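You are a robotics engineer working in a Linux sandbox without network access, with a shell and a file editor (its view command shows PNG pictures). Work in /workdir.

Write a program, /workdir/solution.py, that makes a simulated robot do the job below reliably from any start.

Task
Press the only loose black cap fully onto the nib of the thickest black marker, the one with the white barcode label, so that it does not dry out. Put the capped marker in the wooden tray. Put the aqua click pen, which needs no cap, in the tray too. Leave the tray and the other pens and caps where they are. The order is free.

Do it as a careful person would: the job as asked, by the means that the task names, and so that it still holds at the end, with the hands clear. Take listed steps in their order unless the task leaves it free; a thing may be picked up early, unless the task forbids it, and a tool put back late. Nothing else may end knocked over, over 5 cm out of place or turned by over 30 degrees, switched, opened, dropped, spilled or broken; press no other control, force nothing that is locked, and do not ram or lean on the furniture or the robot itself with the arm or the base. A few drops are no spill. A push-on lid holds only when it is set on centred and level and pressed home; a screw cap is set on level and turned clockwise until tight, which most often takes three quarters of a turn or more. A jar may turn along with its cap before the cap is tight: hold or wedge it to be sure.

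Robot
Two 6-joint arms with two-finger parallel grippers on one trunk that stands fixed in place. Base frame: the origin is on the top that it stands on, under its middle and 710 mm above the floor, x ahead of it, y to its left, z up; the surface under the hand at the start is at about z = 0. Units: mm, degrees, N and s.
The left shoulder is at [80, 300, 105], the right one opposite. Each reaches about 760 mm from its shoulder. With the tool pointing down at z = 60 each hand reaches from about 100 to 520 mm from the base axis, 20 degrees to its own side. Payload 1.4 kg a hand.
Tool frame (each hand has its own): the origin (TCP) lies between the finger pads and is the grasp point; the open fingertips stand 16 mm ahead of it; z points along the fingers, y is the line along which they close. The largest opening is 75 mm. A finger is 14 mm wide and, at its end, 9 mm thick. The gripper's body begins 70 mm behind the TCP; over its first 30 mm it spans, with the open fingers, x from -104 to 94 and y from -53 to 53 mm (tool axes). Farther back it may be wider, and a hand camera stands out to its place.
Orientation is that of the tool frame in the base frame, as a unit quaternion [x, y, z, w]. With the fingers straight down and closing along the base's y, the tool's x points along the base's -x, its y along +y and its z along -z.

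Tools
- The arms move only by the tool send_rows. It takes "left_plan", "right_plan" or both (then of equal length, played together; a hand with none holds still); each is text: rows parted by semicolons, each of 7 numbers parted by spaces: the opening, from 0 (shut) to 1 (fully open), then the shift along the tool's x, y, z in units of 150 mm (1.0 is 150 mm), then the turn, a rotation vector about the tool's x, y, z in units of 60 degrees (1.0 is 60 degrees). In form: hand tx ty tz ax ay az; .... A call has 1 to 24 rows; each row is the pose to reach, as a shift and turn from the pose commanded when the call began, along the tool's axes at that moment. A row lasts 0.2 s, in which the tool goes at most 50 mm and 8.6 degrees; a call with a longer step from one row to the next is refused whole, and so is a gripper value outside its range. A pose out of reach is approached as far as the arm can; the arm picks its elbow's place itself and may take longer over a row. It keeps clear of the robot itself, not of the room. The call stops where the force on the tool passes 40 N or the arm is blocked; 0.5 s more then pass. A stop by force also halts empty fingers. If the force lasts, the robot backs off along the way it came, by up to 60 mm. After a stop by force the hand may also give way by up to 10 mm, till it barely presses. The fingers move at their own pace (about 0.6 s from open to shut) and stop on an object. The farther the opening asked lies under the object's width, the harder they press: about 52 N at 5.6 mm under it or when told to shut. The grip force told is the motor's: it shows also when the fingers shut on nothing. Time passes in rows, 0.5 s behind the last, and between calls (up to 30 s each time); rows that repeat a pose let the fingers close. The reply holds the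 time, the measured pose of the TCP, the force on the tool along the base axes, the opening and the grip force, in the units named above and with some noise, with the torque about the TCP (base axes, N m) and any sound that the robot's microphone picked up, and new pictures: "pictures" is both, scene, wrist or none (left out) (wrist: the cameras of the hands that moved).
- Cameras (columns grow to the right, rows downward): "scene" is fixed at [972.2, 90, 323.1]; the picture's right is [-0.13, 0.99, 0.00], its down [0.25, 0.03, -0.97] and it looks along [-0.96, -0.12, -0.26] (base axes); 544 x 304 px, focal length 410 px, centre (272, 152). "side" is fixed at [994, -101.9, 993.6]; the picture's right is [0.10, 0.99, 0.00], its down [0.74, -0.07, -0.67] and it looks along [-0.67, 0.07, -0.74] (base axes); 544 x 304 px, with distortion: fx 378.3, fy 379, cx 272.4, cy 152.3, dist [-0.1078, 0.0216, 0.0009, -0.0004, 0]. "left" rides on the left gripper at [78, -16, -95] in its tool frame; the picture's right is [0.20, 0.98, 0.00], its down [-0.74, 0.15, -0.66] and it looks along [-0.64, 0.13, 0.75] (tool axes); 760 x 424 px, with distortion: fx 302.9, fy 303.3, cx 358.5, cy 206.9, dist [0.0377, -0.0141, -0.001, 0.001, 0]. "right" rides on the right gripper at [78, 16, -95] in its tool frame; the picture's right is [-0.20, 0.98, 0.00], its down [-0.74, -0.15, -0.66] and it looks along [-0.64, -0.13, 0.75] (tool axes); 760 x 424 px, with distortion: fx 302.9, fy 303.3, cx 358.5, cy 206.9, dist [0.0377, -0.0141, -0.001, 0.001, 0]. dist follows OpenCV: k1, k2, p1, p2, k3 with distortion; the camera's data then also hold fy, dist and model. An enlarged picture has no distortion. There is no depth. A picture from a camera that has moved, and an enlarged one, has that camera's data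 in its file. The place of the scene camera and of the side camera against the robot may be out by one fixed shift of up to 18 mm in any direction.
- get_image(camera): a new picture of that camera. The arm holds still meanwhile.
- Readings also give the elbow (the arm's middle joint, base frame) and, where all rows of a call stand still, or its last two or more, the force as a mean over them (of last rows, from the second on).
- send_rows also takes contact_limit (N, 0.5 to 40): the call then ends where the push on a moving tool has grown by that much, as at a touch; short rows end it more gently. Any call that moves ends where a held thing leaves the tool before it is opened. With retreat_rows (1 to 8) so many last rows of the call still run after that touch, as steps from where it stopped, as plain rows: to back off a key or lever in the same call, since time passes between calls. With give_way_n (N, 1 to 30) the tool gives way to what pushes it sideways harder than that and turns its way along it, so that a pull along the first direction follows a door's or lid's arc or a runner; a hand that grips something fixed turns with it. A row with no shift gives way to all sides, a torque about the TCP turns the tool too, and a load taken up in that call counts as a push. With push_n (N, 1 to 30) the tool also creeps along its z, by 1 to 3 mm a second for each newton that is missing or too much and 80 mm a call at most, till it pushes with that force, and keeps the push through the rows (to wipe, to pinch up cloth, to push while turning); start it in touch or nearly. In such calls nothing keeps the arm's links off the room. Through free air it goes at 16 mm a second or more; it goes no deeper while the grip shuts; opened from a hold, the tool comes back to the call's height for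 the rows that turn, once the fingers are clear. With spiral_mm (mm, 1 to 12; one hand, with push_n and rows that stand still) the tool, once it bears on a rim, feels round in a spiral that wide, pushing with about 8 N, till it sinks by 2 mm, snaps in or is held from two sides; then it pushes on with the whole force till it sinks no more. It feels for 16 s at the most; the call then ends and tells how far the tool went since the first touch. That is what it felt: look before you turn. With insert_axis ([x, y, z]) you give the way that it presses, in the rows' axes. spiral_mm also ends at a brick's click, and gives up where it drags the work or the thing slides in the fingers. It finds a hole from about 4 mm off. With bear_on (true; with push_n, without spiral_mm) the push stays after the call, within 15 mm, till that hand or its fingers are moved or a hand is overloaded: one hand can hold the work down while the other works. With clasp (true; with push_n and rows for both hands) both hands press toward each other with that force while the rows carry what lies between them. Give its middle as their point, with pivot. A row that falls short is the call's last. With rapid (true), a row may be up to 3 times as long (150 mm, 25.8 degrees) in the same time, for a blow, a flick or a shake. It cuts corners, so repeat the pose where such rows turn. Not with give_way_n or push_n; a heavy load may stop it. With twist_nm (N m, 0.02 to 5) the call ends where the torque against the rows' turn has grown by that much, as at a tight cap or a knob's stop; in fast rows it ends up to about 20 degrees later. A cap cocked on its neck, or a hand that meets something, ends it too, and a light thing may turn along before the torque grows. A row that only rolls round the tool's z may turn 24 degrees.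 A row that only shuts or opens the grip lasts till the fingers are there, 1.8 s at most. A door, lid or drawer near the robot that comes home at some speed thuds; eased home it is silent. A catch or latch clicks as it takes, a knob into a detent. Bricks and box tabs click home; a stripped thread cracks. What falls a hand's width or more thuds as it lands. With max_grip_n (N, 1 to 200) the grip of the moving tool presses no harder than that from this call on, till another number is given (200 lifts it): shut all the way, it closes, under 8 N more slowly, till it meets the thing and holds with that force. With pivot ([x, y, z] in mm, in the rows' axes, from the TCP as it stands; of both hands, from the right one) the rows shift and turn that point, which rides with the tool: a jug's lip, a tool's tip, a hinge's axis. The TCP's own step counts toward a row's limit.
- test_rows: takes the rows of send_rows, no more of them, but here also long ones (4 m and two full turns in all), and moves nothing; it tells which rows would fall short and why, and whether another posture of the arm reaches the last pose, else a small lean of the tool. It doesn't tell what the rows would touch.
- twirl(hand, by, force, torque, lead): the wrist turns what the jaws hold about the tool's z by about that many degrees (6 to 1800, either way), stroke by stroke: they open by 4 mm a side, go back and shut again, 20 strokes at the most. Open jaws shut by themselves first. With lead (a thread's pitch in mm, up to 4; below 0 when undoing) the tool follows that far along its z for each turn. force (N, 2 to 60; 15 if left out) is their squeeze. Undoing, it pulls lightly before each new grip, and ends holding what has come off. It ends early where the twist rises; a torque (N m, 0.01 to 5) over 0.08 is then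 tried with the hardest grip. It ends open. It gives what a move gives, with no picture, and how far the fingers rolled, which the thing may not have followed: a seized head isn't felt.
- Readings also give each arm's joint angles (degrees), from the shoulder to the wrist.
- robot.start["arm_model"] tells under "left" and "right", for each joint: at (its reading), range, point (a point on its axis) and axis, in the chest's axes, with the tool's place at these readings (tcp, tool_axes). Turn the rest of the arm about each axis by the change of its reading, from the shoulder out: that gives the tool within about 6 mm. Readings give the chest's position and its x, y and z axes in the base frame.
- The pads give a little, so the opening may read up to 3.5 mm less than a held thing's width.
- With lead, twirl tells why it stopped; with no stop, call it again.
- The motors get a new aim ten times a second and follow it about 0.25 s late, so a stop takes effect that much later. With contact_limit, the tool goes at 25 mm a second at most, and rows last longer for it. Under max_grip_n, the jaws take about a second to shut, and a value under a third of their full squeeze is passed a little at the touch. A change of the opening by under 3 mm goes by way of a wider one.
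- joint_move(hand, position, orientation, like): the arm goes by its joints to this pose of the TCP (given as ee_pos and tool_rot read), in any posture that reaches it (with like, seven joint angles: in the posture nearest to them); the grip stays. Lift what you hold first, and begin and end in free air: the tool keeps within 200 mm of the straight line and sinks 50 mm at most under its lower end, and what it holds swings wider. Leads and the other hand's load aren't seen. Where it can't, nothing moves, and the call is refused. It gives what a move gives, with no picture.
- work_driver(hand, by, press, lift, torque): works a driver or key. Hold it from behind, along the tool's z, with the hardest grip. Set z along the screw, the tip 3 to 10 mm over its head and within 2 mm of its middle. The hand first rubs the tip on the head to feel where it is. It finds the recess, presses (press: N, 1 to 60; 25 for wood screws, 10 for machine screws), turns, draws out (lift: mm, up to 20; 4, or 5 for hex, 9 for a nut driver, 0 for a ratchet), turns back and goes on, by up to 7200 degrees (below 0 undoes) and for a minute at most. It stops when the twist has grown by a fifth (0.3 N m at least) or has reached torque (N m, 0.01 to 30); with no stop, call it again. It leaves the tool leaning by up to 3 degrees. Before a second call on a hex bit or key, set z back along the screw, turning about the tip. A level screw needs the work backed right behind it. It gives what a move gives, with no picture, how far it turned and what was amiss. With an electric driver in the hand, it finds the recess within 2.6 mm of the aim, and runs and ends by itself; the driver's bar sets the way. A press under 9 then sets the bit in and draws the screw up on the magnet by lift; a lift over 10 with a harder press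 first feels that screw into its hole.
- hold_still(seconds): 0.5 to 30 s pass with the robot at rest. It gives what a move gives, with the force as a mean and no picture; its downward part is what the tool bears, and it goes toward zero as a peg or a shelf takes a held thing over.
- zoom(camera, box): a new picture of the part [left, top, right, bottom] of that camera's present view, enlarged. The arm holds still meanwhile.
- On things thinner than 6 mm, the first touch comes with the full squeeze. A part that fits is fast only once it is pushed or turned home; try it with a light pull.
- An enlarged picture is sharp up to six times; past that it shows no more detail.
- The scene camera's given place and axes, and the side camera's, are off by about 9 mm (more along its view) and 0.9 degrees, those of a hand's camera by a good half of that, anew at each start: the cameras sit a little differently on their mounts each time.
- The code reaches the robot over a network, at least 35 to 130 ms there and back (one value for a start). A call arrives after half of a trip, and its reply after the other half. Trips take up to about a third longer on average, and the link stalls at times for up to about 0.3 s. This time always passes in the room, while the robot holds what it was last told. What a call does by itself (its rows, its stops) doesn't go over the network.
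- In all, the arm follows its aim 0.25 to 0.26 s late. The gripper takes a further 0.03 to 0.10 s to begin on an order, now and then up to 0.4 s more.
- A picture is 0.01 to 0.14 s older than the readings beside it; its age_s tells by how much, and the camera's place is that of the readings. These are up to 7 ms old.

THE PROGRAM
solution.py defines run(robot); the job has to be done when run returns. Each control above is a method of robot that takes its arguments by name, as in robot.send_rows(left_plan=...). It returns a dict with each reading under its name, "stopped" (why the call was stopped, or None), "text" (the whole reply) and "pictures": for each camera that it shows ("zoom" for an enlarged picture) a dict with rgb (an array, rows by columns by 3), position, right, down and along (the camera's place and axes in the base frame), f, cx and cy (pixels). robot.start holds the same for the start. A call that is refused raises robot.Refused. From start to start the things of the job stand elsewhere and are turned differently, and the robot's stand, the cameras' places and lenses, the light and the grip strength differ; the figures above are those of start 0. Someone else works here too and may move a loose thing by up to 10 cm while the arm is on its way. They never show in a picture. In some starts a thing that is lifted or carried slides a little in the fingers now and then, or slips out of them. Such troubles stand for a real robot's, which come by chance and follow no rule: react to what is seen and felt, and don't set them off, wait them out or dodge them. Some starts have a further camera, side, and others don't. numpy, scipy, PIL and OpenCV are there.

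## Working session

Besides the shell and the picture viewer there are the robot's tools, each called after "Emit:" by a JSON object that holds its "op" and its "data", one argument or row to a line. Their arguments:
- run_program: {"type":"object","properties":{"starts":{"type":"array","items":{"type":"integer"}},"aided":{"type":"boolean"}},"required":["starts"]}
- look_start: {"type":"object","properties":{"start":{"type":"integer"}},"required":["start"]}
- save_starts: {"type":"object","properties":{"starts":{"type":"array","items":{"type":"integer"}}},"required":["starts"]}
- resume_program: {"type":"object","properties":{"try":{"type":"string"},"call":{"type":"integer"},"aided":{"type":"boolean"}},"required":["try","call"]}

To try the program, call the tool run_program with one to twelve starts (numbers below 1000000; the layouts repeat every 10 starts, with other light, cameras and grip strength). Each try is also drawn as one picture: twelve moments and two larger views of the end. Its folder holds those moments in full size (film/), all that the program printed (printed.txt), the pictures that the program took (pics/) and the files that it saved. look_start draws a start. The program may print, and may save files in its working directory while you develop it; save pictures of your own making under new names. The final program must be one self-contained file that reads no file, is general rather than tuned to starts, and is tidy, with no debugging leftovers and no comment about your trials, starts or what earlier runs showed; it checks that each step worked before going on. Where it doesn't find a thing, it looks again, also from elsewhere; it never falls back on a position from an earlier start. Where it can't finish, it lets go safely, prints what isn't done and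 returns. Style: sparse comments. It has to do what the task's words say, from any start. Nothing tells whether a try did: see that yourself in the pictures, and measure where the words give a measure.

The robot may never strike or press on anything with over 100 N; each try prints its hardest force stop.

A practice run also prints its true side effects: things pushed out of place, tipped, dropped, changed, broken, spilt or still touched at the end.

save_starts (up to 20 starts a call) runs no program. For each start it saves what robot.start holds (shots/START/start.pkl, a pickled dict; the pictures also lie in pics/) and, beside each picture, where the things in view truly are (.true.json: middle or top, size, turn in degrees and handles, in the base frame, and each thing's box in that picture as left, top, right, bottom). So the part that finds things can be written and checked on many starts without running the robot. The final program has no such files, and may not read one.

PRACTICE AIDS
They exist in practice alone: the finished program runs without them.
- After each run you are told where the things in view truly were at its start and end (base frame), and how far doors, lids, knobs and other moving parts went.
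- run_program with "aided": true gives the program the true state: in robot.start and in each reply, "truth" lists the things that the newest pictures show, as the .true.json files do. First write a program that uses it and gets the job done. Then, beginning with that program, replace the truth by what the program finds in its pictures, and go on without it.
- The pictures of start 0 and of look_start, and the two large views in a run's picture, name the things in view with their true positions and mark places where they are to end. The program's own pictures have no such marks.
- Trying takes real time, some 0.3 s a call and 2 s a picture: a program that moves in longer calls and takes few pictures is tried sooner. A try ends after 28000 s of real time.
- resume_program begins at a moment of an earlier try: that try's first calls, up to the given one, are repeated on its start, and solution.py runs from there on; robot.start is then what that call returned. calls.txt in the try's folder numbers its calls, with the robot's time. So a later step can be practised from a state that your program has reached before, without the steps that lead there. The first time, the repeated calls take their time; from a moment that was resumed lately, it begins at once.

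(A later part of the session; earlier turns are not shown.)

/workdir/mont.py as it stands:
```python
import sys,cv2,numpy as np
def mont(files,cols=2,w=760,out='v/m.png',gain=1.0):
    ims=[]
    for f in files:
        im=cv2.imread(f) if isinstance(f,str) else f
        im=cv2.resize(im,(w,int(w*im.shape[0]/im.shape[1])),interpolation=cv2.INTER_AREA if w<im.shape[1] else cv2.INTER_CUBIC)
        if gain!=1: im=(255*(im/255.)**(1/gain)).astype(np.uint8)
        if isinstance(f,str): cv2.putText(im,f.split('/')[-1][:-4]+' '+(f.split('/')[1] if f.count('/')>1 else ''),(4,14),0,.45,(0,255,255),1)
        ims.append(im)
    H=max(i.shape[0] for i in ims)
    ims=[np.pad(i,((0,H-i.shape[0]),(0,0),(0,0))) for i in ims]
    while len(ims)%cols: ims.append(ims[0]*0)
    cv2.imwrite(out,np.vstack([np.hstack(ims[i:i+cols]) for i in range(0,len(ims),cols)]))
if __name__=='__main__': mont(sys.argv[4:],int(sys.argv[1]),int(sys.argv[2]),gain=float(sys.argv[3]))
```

```bash
cd /workdir && cat dev.py tr.sh sm.sh; ls runs | tail -20; W=170 ./tr.sh 034_start83 '' | tail -60
```

```text
import pickle,os,time,traceback,functools
np.set_printoptions(precision=1,suppress=True,linewidth=180)
LOG=[]; STACK=[]; RIG=[]; LINES=[]; NCALL=[0]
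_print=print
def say(*a):
    t=RIG[0].state['t'] if RIG else 0
    LINES.append('%5.0f c%-3d p%-3d '%(t,NCALL[0],len(LOG))+' '*len(STACK)+' '.join(map(str,a)))
def print(*a): say('!!',*a); _print(*a)
def fmt(x):
    if isinstance(x,Thing): return x.name
    if isinstance(x,Axis): return 'Ax(%s az%.0f el%.0f)'%(x.origin.round().astype(int),np.degrees(np.arctan2(x.direction[1],x.direction[0])),np.degrees(np.arcsin(x.direction[2])))
    if isinstance(x,float): return '%.2f'%x
    if isinstance(x,np.ndarray): return str(x.round(2))
    if isinstance(x,(list,tuple,set)): return '['+' '.join(map(fmt,x))+']' if len(x)<4 else '..'
    if isinstance(x,View): return ''
    return str(x)
def trace(owner,name,enter=False,post=None):
    f=getattr(owner,name) if owner else globals()[name]
    @functools.wraps(f)
    def g(*a,**k):
        args=' '.join(fmt(x) for x in (a[1:] if owner else a))
        if enter: say('>',name,args)
        STACK.append(name)
        try: r=f(*a,**k)
        finally: STACK.pop()
        if post: 
            m=post(a,r)
            if m: say(name,m)
        elif not enter or r is not None: say(name,'' if enter else args,'->',fmt(r))
        return r
    if owner: setattr(owner,name,g)
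    else: globals()[name]=g
_picture=Rig.picture
def picture(self,hand,box=None):
    p=_picture(self,hand,box); NCALL[0]+=1
    st={k:v for k,v in self.state.items() if k not in('pictures','arm_model','text')}
    LOG.append(dict(hand=hand,box=box,state=st,cam={k:v for k,v in p.items() if k!='rgb'},jpg=cv2.imencode('.png',np.asarray(p['rgb']))[1],tag='/'.join(STACK),held={h:v and (v[0].name,v[1].origin,v[1].direction) for h,v in self.held.items()}))
    return p
Rig.picture=picture
_note=Rig.note
def note(self,reply):
    NCALL[0]+=1
    if not RIG: RIG.append(self)
    if NCALL[0]>560: raise RuntimeError('call budget of the trial')
    ex=[l[:150] for l in reply['text'].split('\n') if l and not any(l.startswith(k) for k in('t:','left_','right_','chest','left joints','right joints')) and 'by as much as was asked' not in l]
    if ex: say('TEXT',ex)
    _note(self,reply)
Rig.note=note
if 'Job' in globals():
    for n in('survey','find','pick','lay_aside','put_cap_on','stow','recover','finish'): trace(Job,n,True)
    trace(Job,'examine',post=lambda a,r:a[1].name+' '+fmt(r)); trace(Job,'look_down',post=lambda a,r:fmt(r)); trace(Job,'capping_line')
    trace(Job,'check_tray',True,post=lambda a,r:fmt(list(a[0].stowed.items())))
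    trace(None,'sightings',post=lambda a,r:a[1].name+' '+fmt(r[:1]))
    trace(None,'match',post=lambda a,r:'' if 'sightings' in STACK else fmt(r))
    trace(Rig,'touch_down',post=lambda a,r:'%.1f z=%.1f F=%s'%(r,a[0].pose(a[1])[0][2],a[0].state[a[1]+'_wrist_force']))
    trace(Rig,'glide',post=lambda a,r:'touch_down' in STACK and '%s z=%.1f F=%s'%(r,a[0].pose(a[1])[0][2],a[0].state[a[1]+'_wrist_force']))
    trace(Rig,'grip',post=lambda a,r:'%s %.0f gap %.1f f %.0f'%(a[1],a[2],a[0].gap(a[1]),a[0].state[a[1]+'_grip_force']))
    trace(Coupling,'see_cap',post=lambda a,r:'%s %s'%(r,fmt(a[0].rig.held['right'][1])))
    def cp(c):
        R=c.rig.pose('right')[1]; m=c.marker(); cap=c.cap(); d=c.depth(); o=m.at(max(d,8))-cap.origin; o-=cap.direction*(o@cap.direction)
        return 'depth %.1f off %s ang %.1f'%(d,R.T@o,angle(m.direction,-cap.direction))
    trace(Coupling,'see_nib',post=lambda a,r:'%s %s'%(r,cp(a[0])))
    def dr(a,r):
        c=a[0]; S=c.rig.state
        if os.path.exists('/workdir/PICS'): c.eyes.look('right',c.cap(),(-45,14),14,show_held=True)
        return 'to %.0f F%.1f: %s Fm %.1f %.1f gaps %.1f %.1f'%(*a[1][-1][:2],cp(c),np.dot(S['left_wrist_force'],c.line.direction),np.dot(S['right_wrist_force'],c.line.direction),S['left_finger_gap'],S['right_finger_gap'])
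    trace(Coupling,'drive',post=dr)
_run=run
def run(robot):
    if 'arm_model' not in robot.start: robot.start['arm_model']=pickle.load(open('/workdir/shots/2/start.pkl','rb'))['arm_model']
    try: _run(robot)
    except Exception: say(traceback.format_exc()); raise
    finally:
        pickle.dump((LOG,robot.start['arm_model']),open('log.pkl','wb')); open('trace.txt','w').write('\n'.join(LINES)+'\n')
#!/bin/sh
# tr.sh run grep-pattern [first last]
grep -v -E ' (sightings|match) ' runs/$1*/trace.txt | grep -E "${2:-.}" | cut -c1-${W:-150} | sed -n "${3:-1},${4:-60}p"
#!/bin/sh
for d in runs/$1*; do echo "${d##*t}: $(grep -E 'look_down None|pick  -> False|!! [^D]|meet the|examine.*None|heard: (thud|pop)|> pick' $d/trace.txt | sed -E 's/^ *([0-9]+) c[0-9]+ +p[0-9]+ +//; s/examine //; s/> pick ([a-z]+) ?[a-z]* (l|r)(eft|ight).*/\1:\2/; s/TEXT.*meet the (.{6}).*/MEET/; s/pick  -> False/MISS/; s/look_down None/gone/; s/Setback: //; s/ +/ /g' | tr '\n' ';' | cut -c1-${W:-400})"; done
028_start73
029_start44
030_start42
030_start49
030_start51
031_start49
032_start42
033_start44
034_start52
034_start54
034_start55
034_start56
034_start57
034_start58
034_start59
034_start60
034_start61
034_start71
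034_start83
034_start93
    0 c0   p0   > survey 
   51 c29  p8   > put_cap_on 0
   51 c29  p8    > find marker [[left [ 1.   0.  -0.2]] [left [ 0.9  0.  -0.4]] [left [ 1.  0. -0.]]]
   60 c33  p10    examine marker Ax([123 100  16] az90 el0)
   60 c33  p10   find  -> Ax([123 100  16] az90 el0)
   60 c33  p10   > pick marker left Ax([-36   0   8] az0 el-0) 10
   77 c36  p10     TEXT ["left hand out of reach, approached as far as the arm can: row 3 (row 3: the arm would meet the robot's body; short by 8.0 mm and 0.0 degrees)"]
   78 c37  p11    look_down Ax([125 106  13] az90 el0)
   78 c38  p11     TEXT ["left hand out of reach, approached as far as the arm can: row 1 (row 1: the arm would meet the robot's body; short by 14.0 mm and 0.0 degrees)"]
   82 c39  p12    look_down Ax([125 103  11] az90 el0)
   87 c41  p12     glide True z=22.1 F=[0.5, 0.0, 0.8]
   87 c41  p12    touch_down -1.2 z=22.1 F=[0.5, 0.0, 0.8]
   88 c42  p12    grip left 21 gap 21.1 f 0
   89 c43  p12     glide True z=21.2 F=[-0.2, -0.7, 2.0]
   89 c43  p12    touch_down -1.0 z=21.2 F=[-0.2, -0.7, 2.0]
   90 c44  p12    grip left 0 gap 15.5 f 52
   91 c45  p12   pick  -> True
   91 c45  p12   > lay_aside left [[left [ 1.   0.  -0.2]] [left [ 0.9  0.  -0.4]] [left [ 1.  0. -0.]]]
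  101 c49  p12     glide True z=19.6 F=[-2.6, 0.8, -0.9]
  101 c49  p12    touch_down 3.1 z=19.6 F=[-2.6, 0.8, -0.9]
  102 c50  p12    grip left 28 gap 28.1 f 0
  104 c51  p12   > find marker [[left [ 1.   0.  -0.2]] [left [ 0.9  0.  -0.4]] [left [ 1.  0. -0.]]]
  105 c54  p14    examine marker Ax([487 175  13] az-178 el0)
  105 c54  p14   find  -> Ax([487 175  13] az-178 el0)
  105 c54  p14   > pick marker left Ax([-65   0  22] az0 el-12) 0
  112 c57  p15    look_down Ax([486 176  11] az-178 el0)
  113 c59  p16    look_down Ax([486 177  11] az-178 el0)
  117 c61  p16     glide True z=18.3 F=[-0.9, 0.6, 0.9]
  117 c61  p16    touch_down -1.2 z=18.3 F=[-0.9, 0.6, 0.9]
  118 c62  p16    grip left 0 gap 15.1 f 52
  119 c63  p16   pick  -> True
  119 c63  p16   > find cap ..
  128 c68  p18    examine cap Ax([163 -43  17] az176 el0)
  128 c68  p18   find  -> Ax([163 -43  17] az176 el0)
  128 c68  p18   > pick cap right Ax([21  0  9] az-180 el0) 0
  133 c71  p19    look_down Ax([159 -48  12] az176 el0)
  135 c73  p20    look_down Ax([158 -49  13] az177 el0)
  138 c75  p20     glide True z=21.8 F=[1.2, -1.6, 1.7]
  138 c75  p20    touch_down -0.5 z=21.8 F=[1.2, -1.6, 1.7]
  140 c76  p20    grip right 0 gap 14.7 f 52
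  141 c77  p20   pick  -> True
  141 c77  p20   capping_line 0 -> [Ax([ 200 -105   72] az160 el0) 49]
  160 c83  p21   see_cap True Ax([24  1  0] az-179 el4)
  161 c85  p21    TEXT ['stopped in row 3 (right hand): the held thing left the tool; the commanded pose is now the measured one']
  163 c85  p21  Traceback (most recent call last):
  File "solution.py", line 1356, in put_cap_on
    rig.glide('left', p + 40 * np.cross(line.direction, rig.pose('right')[1][:, 1]), R, step=12)
    ~~~~~~~~~^^^^^^^^^^^^^^^^^^^^^^^^^^^^^^^^^^^^^^^^^^^^^^^^^^^^^^^^^^^^^^^^^^^^^^^^^^^^^^^^^^^
  File "solution.py", line 1551, in g
    try: r=f(*a,**k)
           ~^^^^^^^^
  File "solution.py", line 243, in glide
    return self.play({hand: path}, **options)
           ~~~~~~~~~^^^^^^^^^^^^^^^^^^^^^^^^^
  File "solution.py", line 230, in play
    self.note(self.robot.send_rows(**plans, **options))
    ~~~~~~~~~^^^^^^^^^^^^^^^^^^^^^^^^^^^^^^^^^^^^^^^^^^
  File "solution.py", line 1574, in note
    _note(self,reply)
    ~~~~~^^^^^^^^^^^^
```

```bash
cd /workdir && ls runs/034_start83 runs/034_start83/pics | head -60; tail -8 runs/034_start83/calls.txt | cut -c1-400; cat off.py; sed -n 1,140p src/p2.py
```

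```text
runs/034_start83:
calls.txt
film
film.png
log.pkl
pics
printed.txt
solution.py
trace.txt

runs/034_start83/pics:
000_left.json
000_left.png
000_right.json
000_right.png
000_scene.json
000_scene.png
000_side.json
000_side.png
008_left.json
008_left.png
011_left.json
011_left.png
015_left.json
015_left.png
018_left.json
018_left.png
020_left.json
020_left.png
026_right.json
026_right.png
029_right.json
029_right.png
032_right.json
032_right.png
040_left.json
040_left.png
041_zoom.json
041_zoom.png
046_zoom.json
046_zoom.png
049_zoom.json
049_zoom.png
066_left.json
066_left.png
067_zoom.json
067_zoom.png
071_zoom.json
071_zoom.png
073_zoom.json
073_zoom.png
083_right.json
083_right.png
084_zoom.json
084_zoom.png
088_zoom.json
088_zoom.png
090_zoom.json
090_zoom.png
103_zoom.json
78 144.3 s send_rows
79 148.3 s send_rows
80 153.9 s send_rows
81 159.2 s send_rows
82 160.3 s send_rows
83 160.4 s zoom
84 161.4 s send_rows
85 162.6 s send_rows
import sys,pickle,glob,time,re
ns={}
exec(''.join(open('src/'+f).read() for f in sorted(__import__('os').listdir('src')) if f.endswith('.py')),globals())
from mont import mont
np.set_printoptions(precision=1,suppress=True,linewidth=200)
def load(run):
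    L,model=pickle.load(open(glob.glob('runs/'+run+'*')[0]+'/log.pkl','rb'))
    for e in L: e['pic']={**e['cam'],'rgb':cv2.imdecode(e['jpg'],1)}
    return L,model
def rig_of(e,model):
    class R: start={**e['state'],'arm_model':model}
    return Rig(R)
def bgr(v,g=.8): return (255*np.clip(v.rgb[...,::-1]/255,0,1)**g).astype(np.uint8).copy()
def shade(im,v): im[v.valid==0]=im[v.valid==0]//2+np.uint8([60,0,0]); return im
def line(im,v,ax,L,col=(0,255,0)):
    a,b=np.round(v.project(ax.at(np.array([0,L])))).astype(int); cv2.line(im,tuple(a),tuple(b),col,1); cv2.circle(im,tuple(a),3,col,1)
THINGS={t.name:t for t in (CAP,MARKER,CAPPED,PEN,TRAY)}
def views(run,only=None):
    L,model=load(run); out=[]; rig=rig_of(L[0],model); eyes=Eyes(rig)
    for i,e in enumerate(L):
        if only is not None and i+1 not in only and not (e['box'] is None and len(eyes.mounts[e['hand']])<5 and e['state'][e['hand']+'_finger_gap']>70): out.append(None); continue
        rig=rig_of(e,model); eyes.rig=rig
        rig.held={h:v and (THINGS[v[0]],Axis(v[1],v[2])) for h,v in e.get('held',dict.fromkeys(HANDS)).items()}
        rig.picture=lambda *a,e=e: e['pic']; eyes.box=lambda *a:None
        show='see_' in e['tag'] or (e['tag'].split('/')[-1] in('put_cap_on','drive') and e['box'] is not None)
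        v=eyes.look(e['hand'],None if e['box'] is None else Axis(UP,UP),None,show_held=show)
        v.e=e; v.rig=rig; v.hand=e['hand']; v.eyes=eyes; out.append(v)
    return out
def ax(x,y,z,az,el=0): return Axis(np.array([x,y,z],float),heading(az)*np.cos(np.radians(el))+UP*np.sin(np.radians(el)))
def fa(x): return 'Ax(%s az%.0f el%.0f)'%(x.origin.round().astype(int),np.degrees(np.arctan2(x.direction[1],x.direction[0])),np.degrees(np.arcsin(x.direction[2])))
def draw(im,v,thing,axis,col=(0,255,0)):
    for u in outline(v,thing,axis)[2]: cv2.circle(im,tuple(np.round(u).astype(int)),1,col,-1)
def label(im,t): cv2.putText(im,str(t),(8,28),0,.9,(0,255,255),2); return im


# ---------------------------------------------------------------- things

@dataclass
class Axis:
    """Where a long thing lies: its station 0 and the direction in which stations grow."""
    origin: np.ndarray
    direction: np.ndarray

    def at(self, station):
        return self.origin + np.multiply.outer(station, self.direction)

    def to_base(self, p, R):
        return Axis(p + R @ self.origin, R @ self.direction)

    def to_tool(self, p, R):
        return Axis(R.T @ (self.origin - p), R.T @ self.direction)

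    def settled(self, station):
        """Made exactly level about a station."""
        return Axis.through(self.at(station), level(self.direction), station)

    def flipped(self, length):
        return Axis(self.at(length), -self.direction)

    def along(self, direction, length):
        """Flipped, if need be, to point about in that direction."""
        return self if self.direction @ direction > 0 else self.flipped(length)

    def moved(self, shift):
        return Axis(self.origin + shift, self.direction)

    @staticmethod
    def through(point, direction, station):
        return Axis(point - station * direction, direction)


class Thing:
    """A turned body: (station, radius) profile, the station to grip, and where it is black or has a clip."""

    def __init__(self, name, profile, grip, black=(), clip=(0, 0)):
        self.name, self.grip, self.black, self.clip = name, grip, black, clip
        self.profile = np.array(profile, float)
        self.length, self.radius = self.profile.max(0)


CAP = Thing('cap', [(0, 7.3), (32, 6.9), (32, 6.2), (37, 6.2), (38, 5.4)], 21, [(0, 38)], clip=(2.6, 29.5))
MARKER = Thing('marker', [(0, 1), (11.6, 3.65), (11.6, 4.55), (18.8, 5.15), (18.8, 6.25), (29.6, 6.25), (29.6, 8),
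                          (118, 8), (119, 7.2)], 66, [(0, 32), (109, 119)])
CAPPED = Thing('capped marker', [(0, 5.4), (1, 6.2), (6, 6.2), (6, 6.9), (38, 7.3), (38, 8), (126, 8), (127, 7.2)],
               66, [(0, 40), (117, 127)], clip=(8.5, 35.4))
PEN = Thing('aqua pen', [(0, 5), (105, 5)], 52.5)
TRAY = Thing('tray', [(0, 12), (200, 12)], 100)
TRAY_WIDTH, TRAY_WALL = 110.0, 5.0
PEN_TINTED = 88.0
NECK, SHOULDER = 18.8, 29.6
# One finger's corners in the tool frame, y counted outwards from its pad.
FINGER = np.array([(6.5, 0, 15.5), (6.5, 2, 15.5), (0, 0, 15.5), (0, 2, 15.5), (-5.5, 0, 11), (-23, 0, -12), (5, 8, -14),
                   (-75, 0, -66), (5, 25, -50), (5, 25, -68), (5, 0, -68)])


def circle(centre, normal, radius, count):
    _, u, v = triad(normal, np.eye(3)[np.argmin(np.abs(normal))]).T
    t = np.linspace(0, 2 * np.pi, count, endpoint=False)
    return centre + radius * (np.outer(np.cos(t), u) + np.outer(np.sin(t), v))


def finger_corners(p, R, gap, side):
    return p + ((FINGER + [0, gap / 2, 0]) * [1, side, 1]) @ R.T


# ---------------------------------------------------------------- pictures

class View:
    """A picture with its camera; valid marks the pixels that the robot does not hide."""

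    def __init__(self, picture, position, white=1.0):
        self.rgb = np.asarray(picture['rgb'], np.float32) / np.float32(white)
        self.grey = self.rgb.mean(2)
        self.valid = np.ones(self.grey.shape, np.uint8)
        self.position = position
        self.axes = np.array([picture['right'], picture['down'], picture['along']], float)
        self.f = np.array([picture['f'], picture.get('fy', picture['f'])], float)
        self.c = np.array([picture['cx'], picture['cy']], float)
        self.dist = np.array(picture.get('dist', np.zeros(5)), float)

    def project(self, X):
        c = (np.asarray(X, float) - self.position) @ self.axes.T
        x, y = np.moveaxis(c[..., :2] / np.maximum(c[..., 2:], 1.0), -1, 0)
        k1, k2, p1, p2, k3 = self.dist
        r2 = np.minimum(x * x + y * y, 2.5)
        gain = 1 + r2 * (k1 + r2 * (k2 + r2 * k3))
        near = r2 < 2.5
        return np.stack([x * gain + near * (2 * p1 * x * y + p2 * (r2 + 2 * x * x)),
                         y * gain + near * (2 * p2 * x * y + p1 * (r2 + 2 * y * y))], -1) * self.f + self.c

    def ray(self, uv):
        K = np.array([[self.f[0], 0, self.c[0]], [0, self.f[1], self.c[1]], [0, 0, 1]])
        xy = cv2.undistortPoints(np.array(uv, float).reshape(1, 1, 2), K, self.dist)[0, 0]
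        return unit(np.r_[xy, 1] @ self.axes)

    def scale(self, point):
        """Pixels to a millimetre there."""
        return self.f[0] / max((point - self.position) @ self.axes[2], 30)

    def sees(self, uv, margin=2):
        h, w = self.grey.shape
        u, v = np.moveaxis(np.round(uv).astype(int), -1, 0)
        inside = (u >= margin) & (u < w - margin) & (v >= margin) & (v < h - margin)
        return inside & (self.valid[np.clip(v, 0, h - 1), np.clip(u, 0, w - 1)] > 0)

    def hide(self, points, grow=0.0):
        hull = cv2.convexHull(np.clip(self.project(points), -9999, 9999).astype(np.int32))
        cv2.fillConvexPoly(self.valid, hull, 0)
        if grow:
            cv2.polylines(self.valid, [hull], True, 0, int(2 * grow * self.scale(points[0])) + 1)

    def hide_spheres(self, spheres):
        for *centre, radius in spheres:
            if (centre - self.position) @ self.axes[2] > .6 * radius:
                self.hide(circle(centre, centre - self.position, radius + 6, 12))

    def plan(self, image, centre, half, z, step, slant=1.7):
        """The image laid onto a level plane: grid points, values, and where they are seen well."""
        k = np.arange(-half, half + step, step)
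        grid = np.stack(np.meshgrid(centre[0] + k, centre[1] + k, [z], indexing='ij'), -1)[:, :, 0]
        uv = self.project(grid)
        steep = np.linalg.norm(grid[..., :2] - self.position[:2], axis=-1) < slant * (self.position[2] - z)
        image = cv2.GaussianBlur(image, (0, 0), max(.35 * step * self.scale(at_height(centre, z)), .3))
        values = cv2.remap(image, uv.astype(np.float32), None, cv2.INTER_LINEAR, borderMode=cv2.BORDER_REPLICATE)
        return grid, values, self.sees(uv) & steep

    def covers(self, points, radius):
        """Whether the table around each point is in plain view."""
        around = points[:, None] + np.vstack([np.zeros(3), circle(0, UP, radius, 8)])
        steep = np.linalg.norm((points - self.position)[:, :2], axis=1) < 1.3 * self.position[2]
        return steep & self.sees(self.project(around)).all(1)

    def brightness(self):
```

View /workdir/runs/034_start83/film.png

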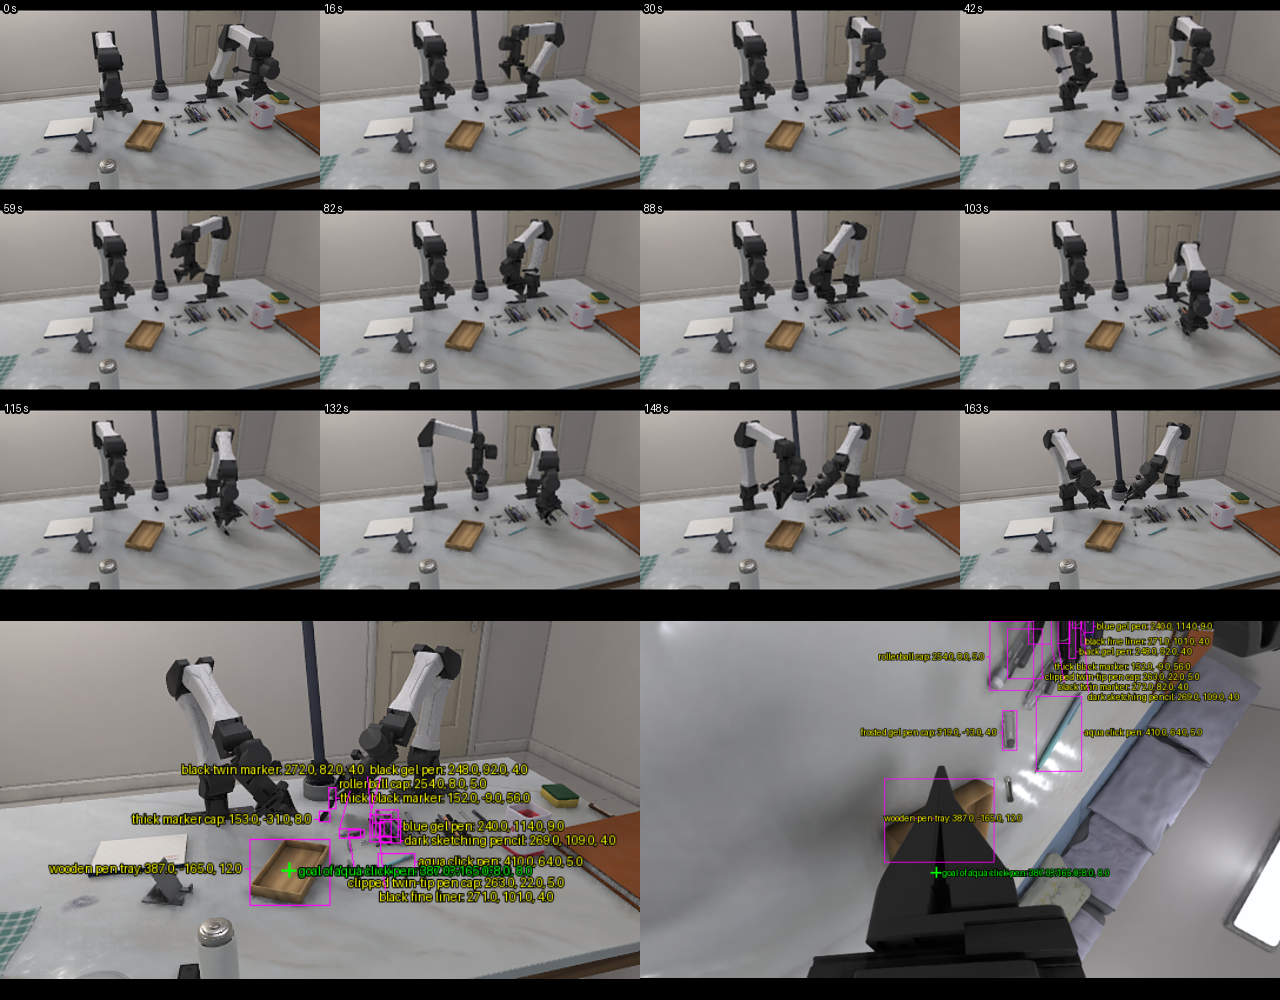

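View /workdir/runs/034_start83/pics/103_zoom.png

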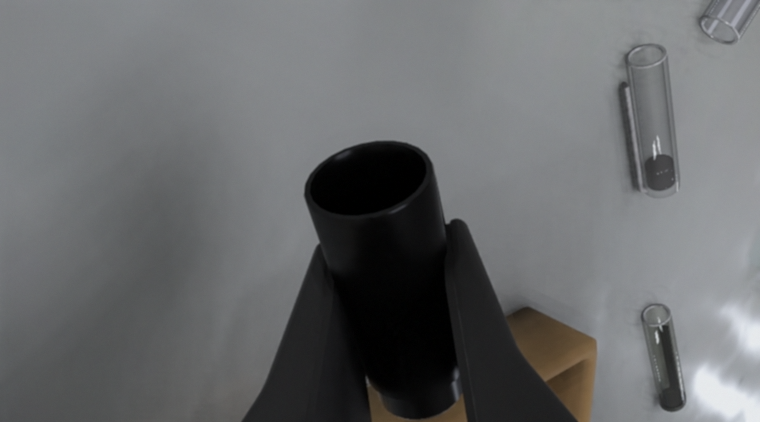

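```bash
cd /workdir && for d in runs/0[1-3]*; do [ -f $d/trace.txt ] || continue; grep -n -E 'left the tool|slipped from|not held well' $d/trace.txt | head -3 | while IFS=: read n rest; do last=$(head -$n $d/trace.txt | grep -E 'pick  -> True' | tail -1 | awk '{print $1}'); prev=$(head -$((n-1)) $d/trace.txt | grep -v -E ' (sightings|match) '| tail -1 | cut -c1-70); echo "${d##*/} pick@$last :: $(echo $rest | cut -c1-75) :: $prev"; done; done | sed 's/  */ /g' | cut -c1-200
```

```text
012_start11 pick@81 :: 89 c55 p15 TEXT ['stopped in row 8 (left hand): the held thing left the too :: 88 c53 p15 see_cap True Ax([21 -1 12] az-180 el-11)
012_start11 pick@81 :: 91 c55 p15 !! Setback: the marker slipped from the left hand :: 89 c55 p15 TEXT ['stopped in row 8 (left hand): the held thing l
012_start11 pick@81 :: 91 c55 p15 > recover the marker slipped from the left hand :: 91 c55 p15 !! Setback: the marker slipped from the left hand
012_start12 pick@87 :: 87 c52 p14 TEXT ['stopped in row 3 (left hand): the held thing left the too :: 87 c51 p14 capping_line 0 -> Ax([200 -45 67] az160 el0)
012_start12 pick@87 :: 88 c52 p14 !! Setback: the marker slipped from the left hand :: 87 c52 p14 TEXT ['stopped in row 3 (left hand): the held thing l
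012_start12 pick@87 :: 88 c52 p14 > recover the marker slipped from the left hand :: 88 c52 p14 !! Setback: the marker slipped from the left hand
012_start16 pick@65 :: 65 c39 p10 TEXT ['stopped in row 3 (right hand): the held thing left the to :: 65 c38 p10 > find marker ..
012_start16 pick@65 :: 66 c39 p10 !! Setback: the cap slipped from the right hand :: 65 c39 p10 TEXT ['stopped in row 3 (right hand): the held thin
012_start16 pick@65 :: 66 c39 p10 > recover the cap slipped from the right hand :: 66 c39 p10 !! Setback: the cap slipped from the right hand
012_start17 pick@83 :: 125 c78 p19 !! Setback: the cap is not held well :: 124 c77 p19 grip right 28 gap 28.0 f 0
012_start17 pick@83 :: 125 c78 p19 > recover the cap is not held well :: 125 c78 p19 !! Setback: the cap is not held well
012_start17 pick@144 :: 240 c166 p40 !! Setback: the marker slipped from the left hand :: 238 c166 p40 TEXT ['heard: thud']
012_start19 pick@98 :: 98 c68 p20 TEXT ['stopped in row 14 (right hand): the held thing left the t :: 98 c67 p20 capping_line 0 -> Ax([ 215 -165 67] az160 el0)
012_start19 pick@98 :: 101 c68 p20 !! Setback: the cap slipped from the right hand :: 98 c68 p20 TEXT ['stopped in row 14 (right hand): the held thing
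012_start19 pick@98 :: 101 c68 p20 > recover the cap slipped from the right hand :: 101 c68 p20 !! Setback: the cap slipped from the right hand
014_start19 pick@605 :: 653 c238 p85 TEXT ['heard: thud, thud', 'stopped in row 5 (right hand): the :: 651 c236 p85 find -> Ax([ 536 -186 16] az166 el0)
014_start19 pick@605 :: 655 c238 p85 !! Setback: the capped marker slipped from the right hand :: 653 c238 p85 TEXT ['heard: thud, thud', 'stopped in row 5 (right h
014_start19 pick@605 :: 655 c238 p85 > recover the capped marker slipped from the right hand :: 655 c238 p85 !! Setback: the capped marker slipped from the right h
015_start24 pick@266 :: 397 c248 p74 TEXT ['stopped in row 2 (right hand): the held thing left the :: 384 c240 p72 find -> Ax([ 296 -376 6] az112 el0)
015_start24 pick@266 :: 398 c248 p74 !! Setback: the aqua pen slipped from the right hand :: 397 c248 p74 TEXT ['stopped in row 2 (right hand): the held thing
015_start24 pick@266 :: 398 c248 p74 > recover the aqua pen slipped from the right hand :: 398 c248 p74 !! Setback: the aqua pen slipped from the right hand
018_start38 pick@86 :: 108 c53 p14 !! Setback: the cap slipped from the right hand :: 106 c52 p14 grip right 0 gap 15.0 f 52
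018_start38 pick@86 :: 108 c53 p14 > recover the cap slipped from the right hand :: 108 c53 p14 !! Setback: the cap slipped from the right hand
026_start43 pick@ :: 133 c53 p15 !! Setback: the marker slipped from the left hand :: 132 c52 p15 grip left 0 gap 15.1 f 52
026_start43 pick@ :: 133 c53 p15 > recover the marker slipped from the left hand :: 133 c53 p15 !! Setback: the marker slipped from the left hand
028_start42 pick@96 :: 124 c64 p16 TEXT ['stopped in row 1 (right hand): the held thing left the t :: 124 c63 p16 > lay_aside right ..
028_start42 pick@96 :: 125 c64 p16 !! Setback: the cap slipped from the right hand :: 124 c64 p16 TEXT ['stopped in row 1 (right hand): the held thing
028_start42 pick@96 :: 125 c64 p16 > recover the cap slipped from the right hand :: 125 c64 p16 !! Setback: the cap slipped from the right hand
028_start50 pick@125 :: 125 c56 p17 TEXT ['stopped in row 10 (left hand): the held thing left the t :: 125 c55 p17 > lay_aside left [[left [ 1. 0. -0.2]] [left [ 0.9
028_start50 pick@125 :: 128 c56 p17 !! Setback: the marker slipped from the left hand :: 125 c56 p17 TEXT ['stopped in row 10 (left hand): the held thing
028_start50 pick@125 :: 128 c56 p17 > recover the marker slipped from the left hand :: 128 c56 p17 !! Setback: the marker slipped from the left hand
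034_start83 pick@141 :: 161 c85 p21 TEXT ['stopped in row 3 (right hand): the held thing left the t :: 160 c83 p21 see_cap True Ax([24 1 0] az-179 el4)
034_start83 pick@141 :: raise Setback(f'the {thing.name} slipped from the {hand} hand') :: File "solution.py", line 208, in note
034_start83 pick@141 :: <run_path>.Setback: the cap slipped from the right hand :: raise Setback(f'the {thing.name} slipped from the {hand} hand')
```

```bash
cd /workdir && for r in 034_start58 034_start61; do echo == $r; W=140 ./tr.sh $r 'see_|drive|!!|TEXT|capping|pick |grip' 1 48; done
```

```text
== 034_start58
   45 c29  p8    > pick marker left Ax([-65   0  22] az0 el-12) 0
   51 c32  p9    pick  -> False
   62 c39  p12   > pick marker left Ax([-65   0  22] az0 el-12) 0
   74 c47  p14    grip left 0 gap 15.1 f 52
   75 c48  p14   pick  -> True
  211 c123 p46   > pick cap right Ax([20  0 15] az-180 el-15) 0
  221 c131 p48    grip right 0 gap 15.1 f 52
  222 c132 p48   pick  -> True
  222 c132 p48   capping_line 0 -> [Ax([ 215 -105   72] az160 el0) 45]
  243 c139 p49   see_cap True Ax([19  0  9] az-178 el-10)
  245 c142 p50   see_cap True Ax([22  0  4] az-179 el-11)
  245 c142 p50   see_nib True depth 4.7 off [-10.8   1.6  57.8] ang 2.1
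  250 c145 p51   see_cap True Ax([22  0  4] az-179 el-11)
  250 c145 p51   see_nib True depth -11.6 off [-0.3 -0.1  1.7] ang 0.8
  251 c147 p52   see_cap True Ax([22  0  4] az-179 el-11)
  251 c147 p52   see_nib True depth -4.0 off [ 0.1 -1.2 -0.4] ang 2.4
  252 c149 p53   see_cap True Ax([22  0  4] az-179 el-12)
  252 c149 p53   see_nib True depth -3.5 off [-0.3 -0.8  1.5] ang 0.3
  253 c151 p54   see_cap True Ax([22  0  4] az-179 el-11)
  253 c151 p54   see_nib True depth -3.5 off [-0.2 -0.5  1.2] ang 0.6
  255 c153 p55   see_cap True Ax([22  0  4] az-179 el-11)
  255 c153 p55   see_nib True depth -2.3 off [ 0.2  0.7 -1.2] ang 0.3
  257 c154 p55   drive to 22 F0.0: depth 4.2 off [-0.   0.1  0. ] ang 4.5 Fm 6.9 -3.0 gaps 15.1 15.1
  258 c155 p55   drive to 22 F2.0: depth 6.2 off [-0.2  0.2  0.8] ang 4.1 Fm 6.5 -6.0 gaps 15.1 15.1
  262 c157 p55  !! Setback: the nib missed the cap
  262 c157 p55   capping_line 1 -> [Ax([215 -90  72] az150 el0) 49]
  266 c161 p56   see_cap True Ax([21  0  3] az-178 el-4)
  268 c164 p57   see_cap True Ax([22  0  4] az-179 el-10)
  268 c164 p57   see_nib True depth -0.3 off [-8.2  7.6 46.2] ang 9.3
  272 c167 p58   see_cap True Ax([22  0  4] az-179 el-11)
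  272 c167 p58   see_nib True depth -12.2 off [-0.1 -2.1  0.4] ang 0.2
  273 c169 p59   see_cap True Ax([22  0  4] az-179 el-12)
  273 c169 p59   see_nib True depth -3.1 off [ 0.4 -0.5 -1.7] ang 2.0
  274 c171 p60   see_cap True Ax([22  0  4] az-179 el-12)
  274 c171 p60   see_nib True depth -2.9 off [-0.   0.1  0.2] ang 0.3
  277 c172 p60   drive to 22 F0.0: depth 17.7 off [-0.5 -0.9  2.4] ang 0.5 Fm 3.6 -1.7 gaps 15.1 15.1
  278 c173 p60   drive to 22 F2.0: depth 22.4 off [-0.7 -0.4  3.6] ang 0.2 Fm 4.8 -0.3 gaps 15.1 15.1
  282 c174 p60   drive to 22 F2.0: depth 24.2 off [-0.7 -1.4  3.3] ang 0.8 Fm -1.4 0.8 gaps 15.1 15.1
  283 c175 p60   drive to 32 F2.0: depth 32.3 off [-1.1 -0.7  5.3] ang 0.6 Fm 6.1 -0.4 gaps 15.1 15.1
  284 c176 p60   drive to 32 F4.0: depth 33.2 off [-1.  0.  5.] ang 0.8 Fm 2.8 -5.0 gaps 15.1 15.1
  285 c177 p60   drive to 32 F6.0: depth 34.6 off [-1.3  0.   6. ] ang 1.0 Fm 7.1 -6.9 gaps 15.1 15.1
  286 c178 p60   drive to 32 F8.0: depth 36.0 off [-1.3  0.2  6.1] ang 1.0 Fm 10.0 -8.1 gaps 15.1 15.1
  286 c179 p60    TEXT ['heard: snap']
  287 c179 p60   drive to 32 F10.0: depth 37.9 off [-1.5  0.7  7. ] ang 1.3 Fm 3.1 -6.6 gaps 15.1 15.1
  289 c180 p60   drive to 30 F0.0: depth 30.1 off [-0.8 -1.3  3.7] ang 0.6 Fm -4.5 -0.6 gaps 15.1 15.1
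  291 c181 p60   drive to 30 F-3.0: depth 27.9 off [-0.5 -1.3  2.6] ang 0.8 Fm -2.9 2.4 gaps 15.1 15.1
  292 c182 p60   drive to 28 F0.0: depth 29.6 off [-0.6 -1.3  3.2] ang 0.5 Fm 0.4 2.3 gaps 15.1 15.1
  293 c183 p60   grip right 42 gap 42.1 f 0
== 034_start61
   59 c28  p8    > pick marker left Ax([-66   0   8] az0 el-0) 0
   78 c37  p10    grip left 0 gap 15.0 f 51
   80 c38  p10   pick  -> True
   83 c42  p12   > pick cap right Ax([20  0 15] az-180 el-15) 0
  101 c52  p14    grip right 0 gap 15.1 f 51
  103 c53  p14   pick  -> True
  103 c53  p14   capping_line 0 -> [Ax([380 -90  72] az160 el0) 61]
  125 c61  p15   see_cap True Ax([18 -1 12] az-179 el-9)
  128 c64  p16   see_cap True Ax([22  0  5] az-179 el-9)
  128 c64  p16   see_nib True depth -6.2 off [-5.   3.1 32.8] ang 5.1
  131 c67  p17   see_cap True Ax([23  0  5] az-179 el-9)
  131 c67  p17   see_nib True depth -13.5 off [-0.2  1.6  1. ] ang 0.8
  133 c69  p18   see_cap True Ax([23  0  4] az-179 el-9)
  133 c69  p18   see_nib True depth -3.3 off [ 0.4  1.3 -2.5] ang 0.4
  134 c71  p19   see_cap True Ax([23  0  4] az-179 el-9)
  134 c71  p19   see_nib True depth -3.4 off [-0.1 -1.5  0.8] ang 1.1
  135 c73  p20   see_cap True Ax([23  0  4] az-179 el-9)
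  135 c73  p20   see_nib True depth -3.0 off [-0.2 -1.7  1.6] ang 0.5
  137 c75  p21   see_cap True Ax([23  0  4] az-179 el-9)
  137 c75  p21   see_nib True depth -2.2 off [ 0.2  0.7 -1.4] ang 0.9
  138 c77  p22   see_cap True Ax([23  1  4] az-179 el-9)
  138 c77  p22   see_nib True depth -3.6 off [ 0.  -0.4 -0.2] ang 0.4
  141 c78  p22   drive to 22 F0.0: depth 4.0 off [ 0.5 -0.3 -3.1] ang 5.5 Fm 8.0 -1.2 gaps 15.0 15.1
  142 c79  p22   drive to 22 F2.0: depth 5.8 off [ 0.5 -0.3 -2.8] ang 4.9 Fm 10.9 -5.3 gaps 15.0 15.1
  146 c81  p22  !! Setback: the nib missed the cap
  146 c81  p22   capping_line 1 -> [Ax([200 -45  72] az150 el0) 69]
  152 c85  p23   see_cap True Ax([23  0  4] az-179 el-9)
  155 c88  p24   see_cap True Ax([23  0  5] az-179 el-8)
  155 c88  p24   see_nib True depth -9.8 off [-2.5  8.1 17.2] ang 5.5
  158 c91  p25   see_cap True Ax([23  0  5] az-179 el-9)
  158 c91  p25   see_nib True depth -15.9 off [ 0.1  1.4 -0.7] ang 0.4
  159 c93  p26   see_cap True Ax([23  0  5] az-179 el-9)
  159 c93  p26   see_nib True depth -4.8 off [-0.  -1.5  0.2] ang 0.2
  160 c95  p27   see_cap True Ax([23  0  5] az-179 el-9)
  160 c95  p27   see_nib True depth -1.9 off [ 0.1 -0.1 -0.9] ang 0.3
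  163 c96  p27   drive to 22 F0.0: depth 20.7 off [-0.3 -0.3  2.2] ang 1.3 Fm 4.0 0.5 gaps 15.0 15.1
  164 c97  p27   drive to 22 F2.0: depth 22.2 off [-0.3 -0.2  2. ] ang 1.3 Fm 5.2 -4.1 gaps 15.0 15.1
  169 c98  p27   drive to 22 F2.0: depth 29.6 off [-0.5 -0.8  3.5] ang 1.6 Fm 0.5 -1.1 gaps 15.0 15.0
  170 c99  p27   drive to 32 F2.0: depth 32.3 off [-0.5  0.6  3.1] ang 1.4 Fm 5.9 -3.8 gaps 15.0 15.1
  171 c100 p27   drive to 32 F4.0: depth 33.5 off [-0.6  1.1  3.5] ang 1.4 Fm 8.2 -4.6 gaps 15.0 15.1
  172 c101 p27   drive to 32 F6.0: depth 34.7 off [-0.5  1.4  3.2] ang 1.6 Fm 6.8 -7.9 gaps 15.0 15.1
  173 c102 p27   drive to 32 F8.0: depth 35.6 off [-0.6  1.4  3.5] ang 1.3 Fm 8.8 -5.9 gaps 15.0 15.1
  173 c103 p27    TEXT ['heard: snap']
  174 c103 p27   drive to 32 F10.0: depth 37.5 off [-0.7  1.5  4.2] ang 1.1 Fm 8.4 -10.0 gaps 15.0 15.0
  176 c104 p27   drive to 30 F0.0: depth 31.2 off [-0.5  0.2  3.1] ang 0.7 Fm -3.4 -0.4 gaps 15.0 15.0
  178 c105 p27   drive to 30 F-3.0: depth 27.7 off [-0.4 -0.2  2.6] ang 1.3 Fm -3.5 0.9 gaps 15.0 15.0
  179 c106 p27   drive to 28 F0.0: depth 28.9 off [-0.5 -0.   3. ] ang 0.6 Fm -0.4 1.3 gaps 15.0 15.0
  180 c107 p27   grip right 42 gap 41.9 f 0
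```

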